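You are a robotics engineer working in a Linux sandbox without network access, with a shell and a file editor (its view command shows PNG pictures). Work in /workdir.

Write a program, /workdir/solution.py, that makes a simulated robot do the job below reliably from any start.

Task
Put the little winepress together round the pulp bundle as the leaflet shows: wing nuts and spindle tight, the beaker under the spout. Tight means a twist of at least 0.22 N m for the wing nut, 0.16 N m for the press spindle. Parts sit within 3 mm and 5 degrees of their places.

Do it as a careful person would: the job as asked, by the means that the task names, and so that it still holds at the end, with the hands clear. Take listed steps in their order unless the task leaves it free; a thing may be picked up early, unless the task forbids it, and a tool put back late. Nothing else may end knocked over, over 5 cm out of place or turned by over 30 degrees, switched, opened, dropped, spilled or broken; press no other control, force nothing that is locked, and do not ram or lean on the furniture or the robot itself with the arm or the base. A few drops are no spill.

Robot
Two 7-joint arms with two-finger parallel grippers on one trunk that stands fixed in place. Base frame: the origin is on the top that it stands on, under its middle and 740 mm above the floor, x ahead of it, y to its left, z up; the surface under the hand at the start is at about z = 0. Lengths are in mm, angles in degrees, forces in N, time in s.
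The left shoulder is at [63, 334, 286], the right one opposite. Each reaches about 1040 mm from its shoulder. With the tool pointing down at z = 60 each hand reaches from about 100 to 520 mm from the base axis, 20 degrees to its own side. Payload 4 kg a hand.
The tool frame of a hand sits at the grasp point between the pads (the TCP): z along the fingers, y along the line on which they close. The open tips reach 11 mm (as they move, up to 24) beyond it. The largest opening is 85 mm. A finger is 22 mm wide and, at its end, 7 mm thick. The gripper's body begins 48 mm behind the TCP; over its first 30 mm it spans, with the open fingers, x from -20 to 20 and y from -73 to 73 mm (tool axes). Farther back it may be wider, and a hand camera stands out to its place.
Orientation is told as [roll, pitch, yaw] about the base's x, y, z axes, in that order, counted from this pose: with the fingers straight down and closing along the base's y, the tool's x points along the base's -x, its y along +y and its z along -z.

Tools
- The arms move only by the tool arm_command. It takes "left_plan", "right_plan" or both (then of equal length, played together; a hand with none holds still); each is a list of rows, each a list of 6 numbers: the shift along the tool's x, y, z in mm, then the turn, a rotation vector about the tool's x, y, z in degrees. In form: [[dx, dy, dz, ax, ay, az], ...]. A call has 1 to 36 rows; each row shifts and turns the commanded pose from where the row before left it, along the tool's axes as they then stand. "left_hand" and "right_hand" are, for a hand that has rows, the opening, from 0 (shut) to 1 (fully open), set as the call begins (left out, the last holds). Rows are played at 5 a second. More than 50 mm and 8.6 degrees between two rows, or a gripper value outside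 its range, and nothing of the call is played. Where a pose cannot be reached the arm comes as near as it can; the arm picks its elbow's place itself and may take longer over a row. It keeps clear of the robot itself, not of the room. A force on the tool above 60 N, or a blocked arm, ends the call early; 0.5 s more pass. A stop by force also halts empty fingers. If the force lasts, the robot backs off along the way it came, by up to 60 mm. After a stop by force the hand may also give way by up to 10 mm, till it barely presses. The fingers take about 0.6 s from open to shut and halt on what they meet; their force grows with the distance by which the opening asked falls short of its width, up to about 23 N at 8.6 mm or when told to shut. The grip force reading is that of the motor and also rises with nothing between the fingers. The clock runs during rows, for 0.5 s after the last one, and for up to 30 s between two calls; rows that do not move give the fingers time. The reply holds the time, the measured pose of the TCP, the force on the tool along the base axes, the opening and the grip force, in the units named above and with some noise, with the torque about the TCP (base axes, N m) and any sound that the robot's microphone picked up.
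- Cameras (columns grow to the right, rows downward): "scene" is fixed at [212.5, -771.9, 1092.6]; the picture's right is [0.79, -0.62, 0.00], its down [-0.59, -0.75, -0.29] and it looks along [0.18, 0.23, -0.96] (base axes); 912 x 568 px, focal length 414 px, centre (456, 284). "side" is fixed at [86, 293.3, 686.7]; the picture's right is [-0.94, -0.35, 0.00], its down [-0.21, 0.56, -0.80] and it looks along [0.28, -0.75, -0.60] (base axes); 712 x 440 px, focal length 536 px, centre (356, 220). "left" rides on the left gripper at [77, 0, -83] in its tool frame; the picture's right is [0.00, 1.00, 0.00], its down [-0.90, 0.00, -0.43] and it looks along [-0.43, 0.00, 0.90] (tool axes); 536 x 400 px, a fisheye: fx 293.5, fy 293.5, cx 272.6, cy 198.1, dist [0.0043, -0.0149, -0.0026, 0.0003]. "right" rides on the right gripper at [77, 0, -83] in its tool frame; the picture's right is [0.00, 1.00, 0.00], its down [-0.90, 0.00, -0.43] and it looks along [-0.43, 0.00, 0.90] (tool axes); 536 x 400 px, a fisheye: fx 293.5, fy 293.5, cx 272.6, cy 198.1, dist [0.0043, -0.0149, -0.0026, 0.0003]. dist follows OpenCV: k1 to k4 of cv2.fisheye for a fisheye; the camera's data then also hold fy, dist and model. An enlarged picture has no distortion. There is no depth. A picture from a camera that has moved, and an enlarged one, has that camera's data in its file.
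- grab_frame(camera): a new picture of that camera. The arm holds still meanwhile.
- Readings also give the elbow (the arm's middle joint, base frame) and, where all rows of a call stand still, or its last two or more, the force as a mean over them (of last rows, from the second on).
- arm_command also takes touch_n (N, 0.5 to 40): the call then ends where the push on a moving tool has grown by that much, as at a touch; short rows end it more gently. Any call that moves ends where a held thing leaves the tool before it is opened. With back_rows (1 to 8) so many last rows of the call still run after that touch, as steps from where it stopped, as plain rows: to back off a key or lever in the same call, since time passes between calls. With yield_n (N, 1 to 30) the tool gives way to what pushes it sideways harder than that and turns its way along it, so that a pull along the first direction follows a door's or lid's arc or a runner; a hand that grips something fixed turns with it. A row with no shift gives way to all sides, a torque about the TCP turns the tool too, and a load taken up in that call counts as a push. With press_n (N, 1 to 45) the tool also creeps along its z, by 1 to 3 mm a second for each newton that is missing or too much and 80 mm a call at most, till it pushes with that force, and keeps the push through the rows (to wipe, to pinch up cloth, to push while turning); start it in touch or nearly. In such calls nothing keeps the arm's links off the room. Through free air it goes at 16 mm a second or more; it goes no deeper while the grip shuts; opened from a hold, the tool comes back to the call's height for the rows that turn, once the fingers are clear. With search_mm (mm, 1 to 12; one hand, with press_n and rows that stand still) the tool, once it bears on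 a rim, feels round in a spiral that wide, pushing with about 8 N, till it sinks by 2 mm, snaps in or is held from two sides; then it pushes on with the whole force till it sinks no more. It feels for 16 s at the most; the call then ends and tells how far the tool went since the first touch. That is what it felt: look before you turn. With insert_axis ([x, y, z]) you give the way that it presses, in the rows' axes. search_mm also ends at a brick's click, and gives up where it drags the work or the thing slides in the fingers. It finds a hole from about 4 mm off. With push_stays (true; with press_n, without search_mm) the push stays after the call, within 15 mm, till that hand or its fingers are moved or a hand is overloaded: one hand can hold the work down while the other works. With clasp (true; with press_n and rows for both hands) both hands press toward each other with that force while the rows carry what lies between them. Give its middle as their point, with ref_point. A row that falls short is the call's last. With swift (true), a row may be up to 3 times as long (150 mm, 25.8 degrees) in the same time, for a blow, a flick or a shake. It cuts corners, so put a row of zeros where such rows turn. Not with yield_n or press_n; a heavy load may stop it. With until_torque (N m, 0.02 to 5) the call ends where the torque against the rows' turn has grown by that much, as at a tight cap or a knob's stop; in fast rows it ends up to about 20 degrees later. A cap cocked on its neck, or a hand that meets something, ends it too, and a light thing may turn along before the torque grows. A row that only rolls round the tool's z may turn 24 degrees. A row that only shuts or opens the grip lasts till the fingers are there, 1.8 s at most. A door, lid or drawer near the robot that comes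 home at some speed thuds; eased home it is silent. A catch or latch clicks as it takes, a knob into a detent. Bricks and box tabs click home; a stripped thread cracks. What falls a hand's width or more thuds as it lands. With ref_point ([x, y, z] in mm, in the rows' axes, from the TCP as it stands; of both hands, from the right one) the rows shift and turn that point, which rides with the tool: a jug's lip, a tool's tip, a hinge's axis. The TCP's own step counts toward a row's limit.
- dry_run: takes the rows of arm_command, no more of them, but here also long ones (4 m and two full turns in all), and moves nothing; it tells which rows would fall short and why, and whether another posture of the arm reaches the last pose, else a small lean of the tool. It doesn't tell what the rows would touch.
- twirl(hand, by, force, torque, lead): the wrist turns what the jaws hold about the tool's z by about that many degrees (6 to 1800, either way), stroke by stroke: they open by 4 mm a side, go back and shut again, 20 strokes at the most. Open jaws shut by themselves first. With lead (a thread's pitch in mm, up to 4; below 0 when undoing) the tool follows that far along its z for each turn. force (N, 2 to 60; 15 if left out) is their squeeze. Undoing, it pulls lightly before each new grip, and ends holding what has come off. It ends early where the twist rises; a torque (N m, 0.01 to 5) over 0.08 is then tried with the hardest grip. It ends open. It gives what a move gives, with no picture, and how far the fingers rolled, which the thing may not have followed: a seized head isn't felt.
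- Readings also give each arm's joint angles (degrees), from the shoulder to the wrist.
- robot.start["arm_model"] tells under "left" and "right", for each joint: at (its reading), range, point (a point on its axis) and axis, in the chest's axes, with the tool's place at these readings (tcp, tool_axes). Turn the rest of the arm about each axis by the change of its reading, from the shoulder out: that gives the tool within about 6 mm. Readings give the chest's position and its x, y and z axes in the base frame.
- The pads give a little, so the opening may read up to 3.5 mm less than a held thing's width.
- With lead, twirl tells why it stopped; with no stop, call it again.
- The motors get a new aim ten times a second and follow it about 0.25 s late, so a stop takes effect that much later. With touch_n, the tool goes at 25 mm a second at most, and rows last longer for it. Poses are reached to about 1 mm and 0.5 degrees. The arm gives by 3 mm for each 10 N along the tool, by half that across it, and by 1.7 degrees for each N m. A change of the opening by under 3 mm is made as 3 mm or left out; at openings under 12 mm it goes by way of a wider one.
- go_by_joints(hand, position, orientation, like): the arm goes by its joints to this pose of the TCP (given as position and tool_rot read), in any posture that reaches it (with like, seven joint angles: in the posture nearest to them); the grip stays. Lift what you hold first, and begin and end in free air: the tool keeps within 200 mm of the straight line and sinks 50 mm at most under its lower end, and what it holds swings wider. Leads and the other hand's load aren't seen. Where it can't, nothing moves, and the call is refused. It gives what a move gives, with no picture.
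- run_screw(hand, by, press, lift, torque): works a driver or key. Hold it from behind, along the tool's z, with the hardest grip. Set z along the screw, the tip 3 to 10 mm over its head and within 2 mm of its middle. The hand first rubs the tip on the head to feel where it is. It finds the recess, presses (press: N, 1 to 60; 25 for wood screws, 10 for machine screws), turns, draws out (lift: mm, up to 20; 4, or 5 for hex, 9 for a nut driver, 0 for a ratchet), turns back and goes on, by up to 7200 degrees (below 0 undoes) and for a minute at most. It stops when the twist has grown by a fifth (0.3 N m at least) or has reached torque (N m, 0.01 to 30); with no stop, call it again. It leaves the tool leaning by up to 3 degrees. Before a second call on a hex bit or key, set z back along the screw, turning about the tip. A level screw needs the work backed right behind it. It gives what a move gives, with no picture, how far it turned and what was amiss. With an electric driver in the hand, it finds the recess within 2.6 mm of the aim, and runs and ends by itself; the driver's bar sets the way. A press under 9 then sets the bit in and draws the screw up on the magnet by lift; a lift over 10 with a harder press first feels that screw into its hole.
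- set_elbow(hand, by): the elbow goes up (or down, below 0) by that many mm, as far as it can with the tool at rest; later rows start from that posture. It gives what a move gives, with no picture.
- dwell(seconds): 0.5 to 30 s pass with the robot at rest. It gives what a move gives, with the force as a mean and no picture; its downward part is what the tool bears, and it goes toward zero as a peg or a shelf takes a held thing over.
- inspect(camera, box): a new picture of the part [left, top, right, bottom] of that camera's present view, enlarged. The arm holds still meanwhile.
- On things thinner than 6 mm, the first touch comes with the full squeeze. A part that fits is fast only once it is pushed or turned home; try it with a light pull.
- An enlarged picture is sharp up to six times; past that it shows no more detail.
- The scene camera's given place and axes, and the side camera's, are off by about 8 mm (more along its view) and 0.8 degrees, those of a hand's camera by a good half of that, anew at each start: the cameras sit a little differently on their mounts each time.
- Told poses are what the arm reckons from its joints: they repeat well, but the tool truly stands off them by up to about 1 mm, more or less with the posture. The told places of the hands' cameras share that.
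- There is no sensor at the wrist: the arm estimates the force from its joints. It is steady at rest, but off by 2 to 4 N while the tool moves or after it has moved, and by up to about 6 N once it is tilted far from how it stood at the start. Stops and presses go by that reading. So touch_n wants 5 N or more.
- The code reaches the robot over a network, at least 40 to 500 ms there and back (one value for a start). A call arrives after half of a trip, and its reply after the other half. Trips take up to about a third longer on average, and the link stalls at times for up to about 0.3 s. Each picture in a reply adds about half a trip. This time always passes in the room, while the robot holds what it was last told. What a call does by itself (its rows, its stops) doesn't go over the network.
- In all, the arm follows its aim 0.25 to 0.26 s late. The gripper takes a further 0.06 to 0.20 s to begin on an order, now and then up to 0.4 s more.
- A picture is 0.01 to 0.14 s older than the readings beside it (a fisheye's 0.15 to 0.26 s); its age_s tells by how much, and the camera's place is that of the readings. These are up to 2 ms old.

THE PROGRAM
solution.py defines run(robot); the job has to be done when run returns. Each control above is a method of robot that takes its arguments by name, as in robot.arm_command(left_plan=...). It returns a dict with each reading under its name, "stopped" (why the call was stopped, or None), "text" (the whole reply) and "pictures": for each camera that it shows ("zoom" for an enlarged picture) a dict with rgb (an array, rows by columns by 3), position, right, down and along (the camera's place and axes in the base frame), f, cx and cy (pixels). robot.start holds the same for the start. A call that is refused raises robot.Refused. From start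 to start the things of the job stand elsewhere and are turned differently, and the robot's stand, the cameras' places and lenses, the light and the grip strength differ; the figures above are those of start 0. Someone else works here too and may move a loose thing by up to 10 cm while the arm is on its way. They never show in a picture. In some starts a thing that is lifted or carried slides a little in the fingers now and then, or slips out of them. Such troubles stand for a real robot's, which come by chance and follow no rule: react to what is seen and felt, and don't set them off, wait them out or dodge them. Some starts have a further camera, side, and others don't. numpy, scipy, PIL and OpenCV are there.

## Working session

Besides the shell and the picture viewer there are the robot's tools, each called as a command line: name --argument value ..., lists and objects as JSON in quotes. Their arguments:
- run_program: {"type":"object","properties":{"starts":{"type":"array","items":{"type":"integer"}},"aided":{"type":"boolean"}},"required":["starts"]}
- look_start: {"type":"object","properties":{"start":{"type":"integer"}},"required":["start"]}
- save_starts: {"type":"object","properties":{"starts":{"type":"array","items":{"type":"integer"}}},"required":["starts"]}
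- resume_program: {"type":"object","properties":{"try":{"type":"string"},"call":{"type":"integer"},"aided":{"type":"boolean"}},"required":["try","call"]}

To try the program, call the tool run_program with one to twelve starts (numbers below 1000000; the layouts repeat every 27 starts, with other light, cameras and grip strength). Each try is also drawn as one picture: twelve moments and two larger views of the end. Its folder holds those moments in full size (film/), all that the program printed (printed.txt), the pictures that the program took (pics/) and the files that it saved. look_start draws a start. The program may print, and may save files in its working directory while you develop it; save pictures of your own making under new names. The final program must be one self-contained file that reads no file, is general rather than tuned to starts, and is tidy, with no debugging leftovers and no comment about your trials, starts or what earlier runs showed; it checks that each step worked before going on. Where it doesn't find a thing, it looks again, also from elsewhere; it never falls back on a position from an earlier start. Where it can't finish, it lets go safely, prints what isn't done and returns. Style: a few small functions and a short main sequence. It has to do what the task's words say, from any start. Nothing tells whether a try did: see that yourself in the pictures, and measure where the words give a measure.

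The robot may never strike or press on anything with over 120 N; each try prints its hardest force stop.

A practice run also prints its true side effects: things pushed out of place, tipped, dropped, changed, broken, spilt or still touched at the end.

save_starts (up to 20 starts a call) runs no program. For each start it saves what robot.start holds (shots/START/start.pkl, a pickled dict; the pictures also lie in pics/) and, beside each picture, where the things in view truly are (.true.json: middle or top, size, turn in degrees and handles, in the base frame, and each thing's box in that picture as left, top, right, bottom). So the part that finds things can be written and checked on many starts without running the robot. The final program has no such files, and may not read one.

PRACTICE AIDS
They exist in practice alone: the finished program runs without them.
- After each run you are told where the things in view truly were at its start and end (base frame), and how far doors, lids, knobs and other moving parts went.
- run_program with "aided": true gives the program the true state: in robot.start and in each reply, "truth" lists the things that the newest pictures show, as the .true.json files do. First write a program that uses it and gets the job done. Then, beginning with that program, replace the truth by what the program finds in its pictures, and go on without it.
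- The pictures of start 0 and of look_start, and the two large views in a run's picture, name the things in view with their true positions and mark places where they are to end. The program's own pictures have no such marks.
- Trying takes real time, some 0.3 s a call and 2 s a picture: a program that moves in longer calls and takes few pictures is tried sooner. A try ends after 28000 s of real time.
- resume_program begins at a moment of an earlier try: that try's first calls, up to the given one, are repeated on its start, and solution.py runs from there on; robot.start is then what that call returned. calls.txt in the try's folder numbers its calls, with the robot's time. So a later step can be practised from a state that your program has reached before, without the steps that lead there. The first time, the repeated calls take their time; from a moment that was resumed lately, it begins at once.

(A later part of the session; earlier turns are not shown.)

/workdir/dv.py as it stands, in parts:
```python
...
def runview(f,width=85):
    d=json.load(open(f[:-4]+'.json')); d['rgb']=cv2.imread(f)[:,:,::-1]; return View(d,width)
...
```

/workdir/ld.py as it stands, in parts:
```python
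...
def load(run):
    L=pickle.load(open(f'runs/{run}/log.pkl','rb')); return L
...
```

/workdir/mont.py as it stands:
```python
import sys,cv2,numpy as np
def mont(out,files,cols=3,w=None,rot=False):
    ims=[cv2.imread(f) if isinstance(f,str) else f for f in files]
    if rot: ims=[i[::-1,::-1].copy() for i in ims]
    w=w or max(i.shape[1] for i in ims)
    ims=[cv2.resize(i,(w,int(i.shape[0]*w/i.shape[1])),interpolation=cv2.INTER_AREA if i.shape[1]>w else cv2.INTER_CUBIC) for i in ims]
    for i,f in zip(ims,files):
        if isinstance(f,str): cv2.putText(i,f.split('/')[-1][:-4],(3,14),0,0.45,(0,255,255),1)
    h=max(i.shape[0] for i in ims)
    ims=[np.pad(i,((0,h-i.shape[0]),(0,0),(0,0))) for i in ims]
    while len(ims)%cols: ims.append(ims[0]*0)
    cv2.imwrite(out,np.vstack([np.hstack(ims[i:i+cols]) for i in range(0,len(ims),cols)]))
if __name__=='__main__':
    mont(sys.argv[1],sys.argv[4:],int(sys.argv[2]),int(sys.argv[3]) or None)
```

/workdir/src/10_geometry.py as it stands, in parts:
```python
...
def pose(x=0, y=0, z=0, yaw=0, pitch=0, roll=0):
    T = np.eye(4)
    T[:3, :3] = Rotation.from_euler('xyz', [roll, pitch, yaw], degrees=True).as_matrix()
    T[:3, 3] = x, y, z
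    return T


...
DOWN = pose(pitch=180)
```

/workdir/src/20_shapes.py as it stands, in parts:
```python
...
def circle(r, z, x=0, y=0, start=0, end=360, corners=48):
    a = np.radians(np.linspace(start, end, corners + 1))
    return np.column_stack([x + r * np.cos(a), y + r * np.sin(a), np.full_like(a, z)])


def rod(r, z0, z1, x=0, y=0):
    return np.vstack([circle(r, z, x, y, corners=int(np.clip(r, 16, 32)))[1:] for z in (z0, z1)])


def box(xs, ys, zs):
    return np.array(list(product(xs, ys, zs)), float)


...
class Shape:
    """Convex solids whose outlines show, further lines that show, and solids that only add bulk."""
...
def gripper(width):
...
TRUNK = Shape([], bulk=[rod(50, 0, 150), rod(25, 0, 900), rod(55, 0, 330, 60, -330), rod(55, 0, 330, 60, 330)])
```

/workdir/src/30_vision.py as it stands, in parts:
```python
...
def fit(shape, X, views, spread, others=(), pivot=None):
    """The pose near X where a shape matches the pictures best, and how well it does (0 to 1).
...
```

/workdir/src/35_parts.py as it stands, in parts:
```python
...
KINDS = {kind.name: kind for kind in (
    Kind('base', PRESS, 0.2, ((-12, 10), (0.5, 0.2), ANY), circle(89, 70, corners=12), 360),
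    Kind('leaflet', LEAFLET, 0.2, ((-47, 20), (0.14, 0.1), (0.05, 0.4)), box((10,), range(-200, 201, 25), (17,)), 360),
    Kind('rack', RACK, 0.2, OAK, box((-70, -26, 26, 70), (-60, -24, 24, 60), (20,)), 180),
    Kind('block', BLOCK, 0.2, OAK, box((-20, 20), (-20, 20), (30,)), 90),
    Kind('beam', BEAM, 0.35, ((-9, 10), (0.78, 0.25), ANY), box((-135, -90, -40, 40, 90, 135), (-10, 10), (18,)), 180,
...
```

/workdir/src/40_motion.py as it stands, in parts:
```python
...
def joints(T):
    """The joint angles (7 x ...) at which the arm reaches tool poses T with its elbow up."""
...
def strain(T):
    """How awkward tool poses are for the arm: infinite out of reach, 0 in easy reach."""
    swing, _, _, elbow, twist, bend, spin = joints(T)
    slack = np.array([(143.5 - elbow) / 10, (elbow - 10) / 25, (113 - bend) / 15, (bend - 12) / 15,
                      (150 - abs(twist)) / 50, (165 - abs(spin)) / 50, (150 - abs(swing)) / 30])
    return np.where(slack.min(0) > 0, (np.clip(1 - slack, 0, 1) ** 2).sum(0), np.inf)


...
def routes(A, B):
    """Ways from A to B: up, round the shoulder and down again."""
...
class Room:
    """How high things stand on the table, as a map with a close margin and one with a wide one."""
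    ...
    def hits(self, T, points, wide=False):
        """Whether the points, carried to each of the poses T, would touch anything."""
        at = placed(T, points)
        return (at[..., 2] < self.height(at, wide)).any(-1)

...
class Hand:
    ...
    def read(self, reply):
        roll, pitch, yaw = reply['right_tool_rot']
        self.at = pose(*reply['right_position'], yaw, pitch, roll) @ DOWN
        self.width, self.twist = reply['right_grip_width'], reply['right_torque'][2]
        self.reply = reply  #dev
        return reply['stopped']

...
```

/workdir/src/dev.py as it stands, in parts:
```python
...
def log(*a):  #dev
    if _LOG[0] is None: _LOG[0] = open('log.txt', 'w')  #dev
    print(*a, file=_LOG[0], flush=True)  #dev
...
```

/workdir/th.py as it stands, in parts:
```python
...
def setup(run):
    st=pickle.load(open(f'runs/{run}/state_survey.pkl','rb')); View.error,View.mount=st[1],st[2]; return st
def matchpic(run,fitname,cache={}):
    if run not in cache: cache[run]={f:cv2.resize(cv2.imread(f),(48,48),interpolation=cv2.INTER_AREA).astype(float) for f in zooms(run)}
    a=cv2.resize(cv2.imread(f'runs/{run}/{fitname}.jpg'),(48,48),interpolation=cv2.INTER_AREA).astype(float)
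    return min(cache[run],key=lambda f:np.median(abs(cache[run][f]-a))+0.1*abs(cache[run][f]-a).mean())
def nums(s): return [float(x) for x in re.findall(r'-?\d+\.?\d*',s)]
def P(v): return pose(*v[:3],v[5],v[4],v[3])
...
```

View /workdir/my/m.png

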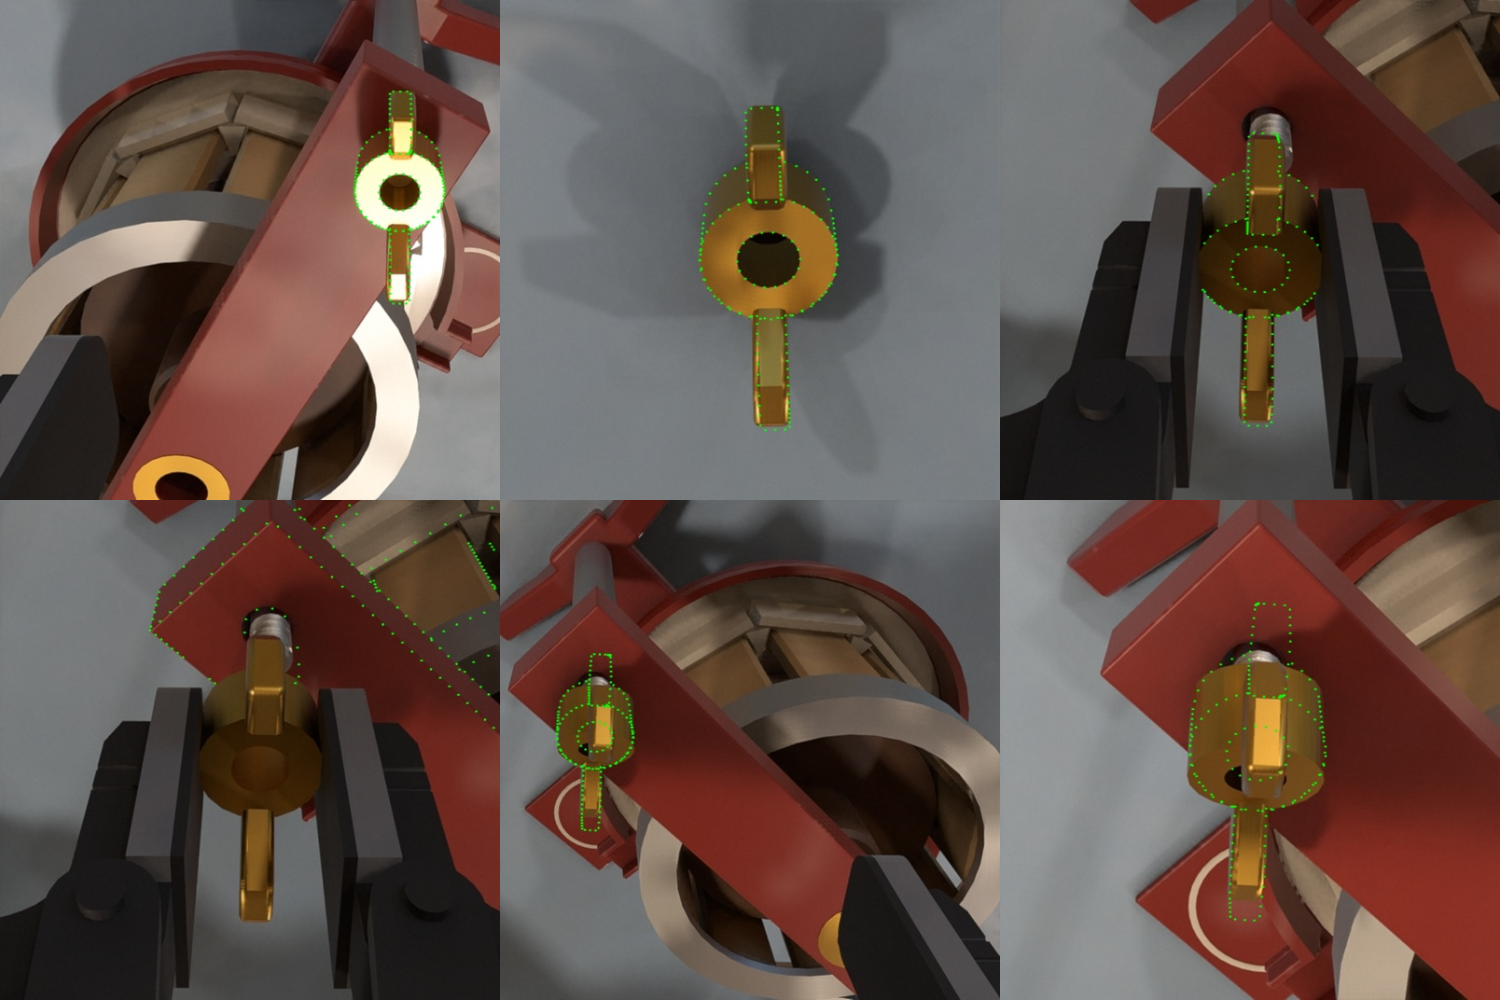

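```bash
cd /workdir && python3 - <<'E'
import re,glob,collections,numpy as np
D=collections.defaultdict(list)
for d in sorted(glob.glob('runs/026_start*')):
    for l in open(d+'/log.txt'):
        if l.startswith('locate'):
            k=l.split()[1]; q=float(l.split()[2]); v=[float(x) for x in re.findall(r'-?\d+\.?\d*',l.split('[')[1].split(']')[0])]
            if q>0.2: D[k,'lying' if abs(v[3])>45 else 'up',int(v[2]>25)].append((v[2],q))
for k,v in sorted(D.items()): v=np.array(v); print(k,len(v),np.median(v[:,0]).round(1),v[:,0].std().round(1),'q',np.percentile(v[:,1],[0,10,50]).round(2))
E
cat > t2.py <<'E'
exec(open('dv.py').read())
st=pickle.load(open('runs/026_start50/state_beam0.pkl','rb'))
room=Room([(TRUNK,np.eye(4))]+[(KINDS[n].shape,X) for n,X,*_ in st[0]])
A=pose(381.2,-702.1,399.8,-1)@DOWN; B=pose(381.1,-702.4,78.7,-1,-45)@DOWN
print(joints(B),strain(B))
for p in list(routes(A,B))[:14]:
    J=joints(p); print(len(p),strain(p).max(), J[4].round(),J[6].round(), room.hits(p,gripper(85).skin).any())
E
python3 t2.py | cut -c1-250
```

```text
('beaker', 'up', 0) 38 0.9 1.6 q [0.39 0.41 0.47]
('beam', 'up', 0) 18 -1.6 4.8 q [0.34 0.62 0.68]
('beam', 'up', 1) 12 170.8 0.6 q [0.38 0.53 0.6 ]
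('bundle', 'up', 0) 13 4.7 2.9 q [0.24 0.25 0.28]
('bundle', 'up', 1) 35 79.0 1.2 q [0.23 0.25 0.27]
('follower', 'up', 0) 12 -0.0 0.5 q [0.51 0.52 0.56]
('follower', 'up', 1) 14 114.3 0.6 q [0.46 0.46 0.49]
('hoop', 'up', 0) 12 0.0 0.5 q [0.49 0.5  0.55]
('hoop', 'up', 1) 14 136.1 0.6 q [0.49 0.53 0.58]
('nut', 'lying', 0) 29 9.6 1.1 q [0.29 0.32 0.39]
('nut', 'up', 0) 23 2.4 0.8 q [0.39 0.43 0.46]
('nut', 'up', 1) 56 199.1 3.8 q [0.22 0.38 0.43]
('spindle', 'lying', 0) 11 11.0 2.1 q [0.28 0.3  0.34]
('spindle', 'up', 0) 1 3.9 0.0 q [0.47 0.47 0.47]
('spindle', 'up', 1) 29 168.8 4.9 q [0.32 0.35 0.4 ]
('stave', 'up', 0) 110 4.9 0.5 q [0.36 0.45 0.54]
('stave', 'up', 1) 108 58.2 0.7 q [0.42 0.45 0.5 ]
[-74.5  42.5  -0.  119.3 -87.5  42.7 -26.1] 0.0
10 0.11291010756273197 [ -0.  -0.  -4.  -9. -16. -25. -38. -54. -73. -87.] [-132. -132. -129. -124. -116. -106.  -90.  -70.  -47.  -26.] True
47 inf [ -0.  -0.  -1.  -2.  -2.  -3.  -4.  -5.  -6.  -6.  -7.  -8.  -9. -10. -11. -12. -14. -15. -16. -18. -19. -21. -22. -24. -26. -28. -30. -32. -35. -37. -40. -43. -46. -49. -52. -55. -59. -62. -65. -68. -72. -75. -77.
 -80. -83. -85. -87.] [-132. -132. -123. -115. -106.  -98.  -89.  -81.  -72.  -63.  -54.  -45.  -36.  -27.  -18.   -9.    1.   10.   20.   29.   39.   49.   59.   69.   80.   90.  101.  111.  122.  133.  145.  156.  168.  180. -169. -157.
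 -145. -132. -120. -108.  -96.  -84.  -72.  -60.  -49.  -37.  -26.] True
47 inf [ -0.  -0.  -1.  -2.  -2.  -3.  -4.  -5.  -6.  -6.  -7.  -8.  -9. -10. -11. -12. -14. -15. -16. -18. -19. -21. -22. -24. -26. -28. -30. -32. -35. -37. -40. -43. -46. -49. -52. -55. -59. -62. -65. -68. -72. -75. -77.
 -80. -83. -85. -87.] [-132. -132. -139. -147. -154. -162. -169. -177.  176.  169.  162.  155.  148.  141.  134.  127.  121.  114.  108.  101.   95.   89.   83.   77.   72.   66.   61.   55.   50.   45.   41.   36.   32.   28.   23.   19.
   15.   12.    8.    4.   -0.   -4.   -8.  -12.  -17.  -21.  -26.] True
17 0.11291010756273197 [ -0.  -0.  -0.  -0.  -0.  -0.  -0.  -0.  -0.  -0.  -0. -10. -24. -43. -63. -78. -87.] [-132. -132. -132. -132. -132. -132. -132. -132. -132. -132. -132. -121. -104.  -82.  -59.  -40.  -26.] True
53 inf [ -0.  -0.  -0.  -0.  -0.  -0.  -0.  -0.  -0.  -0.  -0.  -0.  -0.  -0.  -0.  -0.  -0.  -0.   0.   0.   0.   0.   0.   0.   0.   0.   0.   0.   0.   0.   0.   0.   0.   0.   0.   0.   0.   0.   0.   0.  -0.  -0.  -0.
  -0.  -0.  -0.  -0. -10. -24. -43. -63. -78. -87.] [-132. -132. -124. -115. -107.  -99.  -91.  -83.  -75.  -66.  -58.  -50.  -42.  -34.  -25.  -17.   -9.   -1.    7.   15.   24.   32.   40.   48.   56.   65.   73.   81.   89.   97.  105.  114.  122.
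  155.  163.  171.  179. -173. -164. -156. -148. -140. -132. -132. -121. -104.  -82.  -59.  -40.  -26.] True
53 inf [ -0.  -0.  -0.  -0.  -0.  -0.  -0.   0.   0.   0.   0.   0.   0.   0.   0.   0.   0.   0.   0.   0.   0.   0.   0.   0.   0.   0.   0.   0.  -0.  -0.  -0.  -0.  -0.  -0.  -0.  -0.  -0.  -0.  -0.  -0.  -0.  -0.  -0.
  -0.  -0.  -0.  -0. -10. -24. -43. -63. -78. -87.] [-132. -132. -140. -148. -156. -165. -173.  179.  171.  163.  155.  146.  138.  130.  122.  114.  105.   97.   89.   81.   73.   65.   56.   48.   40.   32.   24.   15.    7.   -1.   -9.  -17.  -25.
  -58.  -66.  -75.  -83.  -91.  -99. -107. -115. -124. -132. -132. -121. -104.  -82.  -59.  -40.  -26.] True
11 0.11291010756273197 [ -0.  -0.  -6. -13. -23. -37. -55. -74. -74. -81. -87.] [-132. -132. -128. -120. -109.  -92.  -70.  -45.  -45.  -36.  -26.] True
50 inf [ -0.  -0.  -1.  -2.  -2.  -3.  -4.  -5.  -6.  -6.  -7.  -8.  -9. -10. -11. -12. -13. -14. -16. -17. -18. -19. -21. -22. -24. -25. -27. -29. -31. -33. -35. -37. -39. -41. -44. -46. -48. -51. -54. -56. -59. -61. -64.
 -66. -69. -71. -74. -74. -81. -87.] [-132. -132. -123. -115. -106.  -98.  -89.  -81.  -72.  -63.  -54.  -46.  -37.  -28.  -19.  -10.   -0.    9.   18.   28.   37.   47.   56.   66.   76.   86.   96.  106.  116.  127.  137.  148.  158.  169.  180. -1
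 -158. -147. -136. -124. -113. -102.  -90.  -79.  -68.  -57.  -45.  -45.  -36.  -26.] True
50 inf [ -0.  -0.  -1.  -2.  -2.  -3.  -4.  -5.  -6.  -6.  -7.  -8.  -9. -10. -11. -12. -13. -14. -16. -17. -18. -19. -21. -22. -24. -25. -27. -29. -31. -33. -35. -37. -39. -41. -44. -46. -48. -51. -54. -56. -59. -61. -64.
 -66. -69. -71. -74. -74. -81. -87.] [-132. -132. -139. -147. -154. -162. -169. -177.  176.  169.  162.  154.  147.  140.  133.  126.  120.  113.  106.  100.   93.   87.   80.   74.   68.   62.   56.   50.   44.   39.   33.   28.   22.   17.   12.   
    2.   -3.   -8.  -12.  -17.  -22.  -26.  -31.  -36.  -41.  -45.  -45.  -36.  -26.] True
15 0.11291010756273197 [ -0.  -0.  -0.  -0.  -0.  -0.  -0.  -0.  -0.  -8. -20. -36. -57. -75. -87.] [-132. -132. -132. -132. -132. -132. -132. -132. -132. -123. -110.  -90.  -67.  -44.  -26.] True
53 inf [ -0.  -0.  -0.  -0.  -0.  -0.  -0.  -0.  -0.  -0.  -0.  -0.  -0.  -0.  -0.  -0.  -0.  -0.   0.   0.   0.   0.   0.   0.   0.   0.   0.   0.   0.   0.   0.   0.   0.   0.   0.   0.   0.   0.   0.   0.  -0.  -0.  -0.
  -0.  -0.  -0.  -0.  -8. -20. -36. -57. -75. -87.] [-132. -132. -124. -115. -107.  -99.  -91.  -83.  -75.  -66.  -58.  -50.  -42.  -34.  -25.  -17.   -9.   -1.    7.   15.   24.   32.   40.   48.   56.   65.   73.   81.   89.   97.  105.  114.  122.
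  155.  163.  171.  179. -173. -164. -156. -148. -140. -132. -132. -123. -110.  -90.  -67.  -44.  -26.] True
53 inf [ -0.  -0.  -0.  -0.  -0.  -0.  -0.   0.   0.   0.   0.   0.   0.   0.   0.   0.   0.   0.   0.   0.   0.   0.   0.   0.   0.   0.   0.   0.   0.  -0.  -0.  -0.  -0.  -0.  -0.  -0.  -0.  -0.  -0.  -0.  -0.  -0.  -0.
  -0.  -0.  -0.  -0.  -8. -20. -36. -57. -75. -87.] [-132. -132. -140. -148. -156. -165. -173.  179.  171.  163.  155.  146.  138.  130.  122.  114.  105.   97.   89.   81.   73.   65.   56.   48.   40.   32.   24.   15.    7.   -1.   -9.  -17.  -25.
  -58.  -66.  -75.  -83.  -91.  -99. -107. -115. -124. -132. -132. -123. -110.  -90.  -67.  -44.  -26.] True
13 0.11291010756273197 [ -0.  -0.  -6. -13. -22. -33. -47. -63. -63. -68. -74. -81. -87.] [-132. -132. -128. -121. -112.  -98.  -81.  -61.  -61.  -53.  -44.  -35.  -26.] True
52 inf [ -0.  -0.  -1.  -2.  -2.  -3.  -4.  -5.  -5.  -6.  -7.  -8.  -9. -10. -11. -12. -13. -14. -15. -16. -17. -19. -20. -21. -22. -24. -25. -27. -28. -30. -31. -33. -35. -37. -39. -40. -42. -44. -46. -48. -50. -52. -54.
 -57. -59. -61. -63. -63. -68. -74. -81. -87.] [-132. -132. -123. -115. -107.  -98.  -89.  -81.  -72.  -63.  -55.  -46.  -37.  -28.  -19.  -10.   -1.    8.   17.   26.   35.   45.   54.   64.   73.   83.   92.  102.  112.  122.  132.  142.  152.  162
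 -167. -157. -146. -136. -125. -115. -104.  -93.  -83.  -72.  -61.  -61.  -53.  -44.  -35.  -26.] True
```

```bash
cd /workdir && cat > t3.py <<'E'
exec(open('th.py').read().split("if __name__")[0])
import sys
def cases(kind,test):
    for d in sorted(glob.glob('runs/026_start*')):
        run=d[5:]; L=open(d+'/log.txt').read().split('\n'); n=0
        for i,l in enumerate(L):
            if l.startswith('locate '+kind) and float(l.split()[2])>0.3:
                v=nums(l.split('[')[1].split(']')[0])
                if test(v) and n<1:
                    n+=1; yield run,matchpic(run,L[i+1].split()[-1]),P(v)
def nutv(r=9.4,h=12.6,s=1,t=2,dz=0):
    corners=(9,3),(19,5.5),(23,14.5),(21,22.5),(14.3,22.7),(9,13)
    wings=[np.array([(k*x*s,y,z+dz) for x,z in corners for y in (-t,t)]) for k in (-1,1)]
    return Shape([rod(r,0,h),*wings],[circle(4.3,0),circle(4.3,h),circle(r,h)],spacing=1.5)
up=list(cases('nut',lambda v:v[2]<6 and abs(v[3])<20)); ly=list(cases('nut',lambda v:v[2]<15 and abs(v[3])>70))
def trial(args):
    shape=nutv(**args); out=[]
    for cs,z0 in ((up,0),(ly,9.5)):
        r=[]
        for run,f,X in cs:
            setup(run); v=runview(f); Y,q=fit(shape,X,[v],(1,1,1.5,1,1,1)); r.append((Y[2,3]-z0,q))
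        out.append(np.r_[np.mean(r,0),np.std(r,0)[0]].round(3).tolist())
    return args,out
from multiprocessing import Pool
A=[{},dict(r=9.6),dict(s=1.015),dict(r=9.6,s=1.015),dict(r=9.6,s=1.015,t=2.3),dict(t=2.3),dict(h=13.2),dict(dz=.6),dict(r=9.55,s=1.01,h=13,dz=.3,t=2.2),dict(h=12)]
with Pool(4) as p:
    for r in p.map(trial,A): print(r)
E
nproc; time python3 t3.py
```

```text
2
({}, [[2.339, 0.459, 0.881], [0.455, 0.391, 0.904]])
({'r': 9.6}, [[-0.333, 0.483, 0.802], [0.132, 0.468, 0.625]])
({'s': 1.015}, [[2.201, 0.446, 0.8], [0.373, 0.341, 1.202]])
({'r': 9.6, 's': 1.015}, [[-0.253, 0.463, 0.852], [-0.287, 0.404, 0.985]])
({'r': 9.6, 's': 1.015, 't': 2.3}, [[-0.322, 0.494, 1.021], [-1.087, 0.422, 1.329]])
({'t': 2.3}, [[2.177, 0.492, 1.093], [-0.178, 0.41, 1.167]])
({'h': 13.2}, [[1.125, 0.47, 0.853], [0.167, 0.411, 0.417]])
({'dz': 0.6}, [[2.34, 0.457, 0.778], [1.043, 0.369, 0.924]])
({'r': 9.55, 's': 1.01, 'h': 13, 'dz': 0.3, 't': 2.2}, [[-0.245, 0.491, 0.902], [-0.771, 0.454, 0.646]])
({'h': 12}, [[3.152, 0.447, 0.84], [0.783, 0.341, 1.54]])
real	0m30.006s
user	0m38.991s
sys	0m1.680s
```

```bash
cd /workdir && sed -i 's/^A=.*/A=[dict(r=9.5,h=13,t=2.2),dict(r=9.55,h=13,t=2.2),dict(r=9.55,h=13,t=2.2,s=.99),dict(r=9.5,h=13,t=2.4,s=.995),dict(r=9.55,h=12.8,t=2.2,dz=.3)]/; s/Pool(4)/Pool(2)/' t3.py && python3 t3.py; cat > t4.py <<'E'
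exec(open('t3.py').read().split("def nutv")[0])
def beamv(w=17,top=18,L=141,c=0,n=1,sp=3):
    holes=[circle(r,18,x) for r,x in ((6,0),(14.5,0),(4.5,-125),(4.5,125))]
    t=box((-L+c,L-c),(-w+c,w-c),(18,))[[0,1,3,2,0]]
    S=Shape([box((-L,L),(-w,w),(0,top))],[t]*(c>=0)+holes*n,spacing=sp); return S
up=list(cases('beam',lambda v:v[2]<6 and abs(v[3])<20)); on=list(cases('beam',lambda v:v[2]>160))
def trial(args):
    shape=beamv(**args); out=[]
    for cs,z0 in ((up,0),(on,172)):
        r=[]
        for run,f,X in cs:
            if '41' in run: continue
            setup(run); v=runview(f); Y,q=fit(shape,X,[v],(1,1,1.5,1,1,1)); r.append((Y[2,3]-z0,q))
        out.append(np.r_[np.mean(r,0),np.std(r,0)[0]].round(3).tolist())
    return args,out
from multiprocessing import Pool
with Pool(2) as p:
    for r in p.map(trial,[{},dict(w=16.8),dict(top=17),dict(top=17,c=1),dict(top=16.5,c=1),dict(top=17,c=-1),dict(top=16.5,c=-1),dict(w=16.8,n=5)]): print(r)
E
python3 t4.py
```

```text
({'r': 9.5, 'h': 13, 't': 2.2}, [[0.325, 0.499, 0.816], [-0.217, 0.462, 0.473]])
({'r': 9.55, 'h': 13, 't': 2.2}, [[-0.223, 0.499, 0.787], [-0.287, 0.474, 0.465]])
({'r': 9.55, 'h': 13, 't': 2.2, 's': 0.99}, [[-0.043, 0.504, 0.718], [0.098, 0.498, 0.513]])
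({'r': 9.5, 'h': 13, 't': 2.4, 's': 0.995}, [[0.204, 0.516, 0.885], [-0.342, 0.457, 0.599]])
({'r': 9.55, 'h': 12.8, 't': 2.2, 'dz': 0.3}, [[0.011, 0.491, 0.817], [-0.238, 0.463, 0.561]])
({}, [[-1.937, 0.678, 0.824], [-1.139, 0.58, 0.574]])
({'w': 16.8}, [[-0.614, 0.674, 0.771], [0.178, 0.577, 0.571]])
({'top': 17}, [[-1.51, 0.674, 0.835], [-0.711, 0.576, 0.571]])
({'top': 17, 'c': 1}, [[0.669, 0.573, 0.744], [1.59, 0.481, 0.744]])
({'top': 16.5, 'c': 1}, [[1.021, 0.579, 0.739], [1.998, 0.487, 0.698]])
({'top': 17, 'c': -1}, [[-1.185, 0.656, 0.811], [-0.425, 0.562, 0.596]])
({'top': 16.5, 'c': -1}, [[-0.76, 0.651, 0.825], [-0.022, 0.559, 0.608]])
({'w': 16.8, 'n': 5}, [[-0.992, 0.612, 0.795], [-0.37, 0.522, 0.477]])
```

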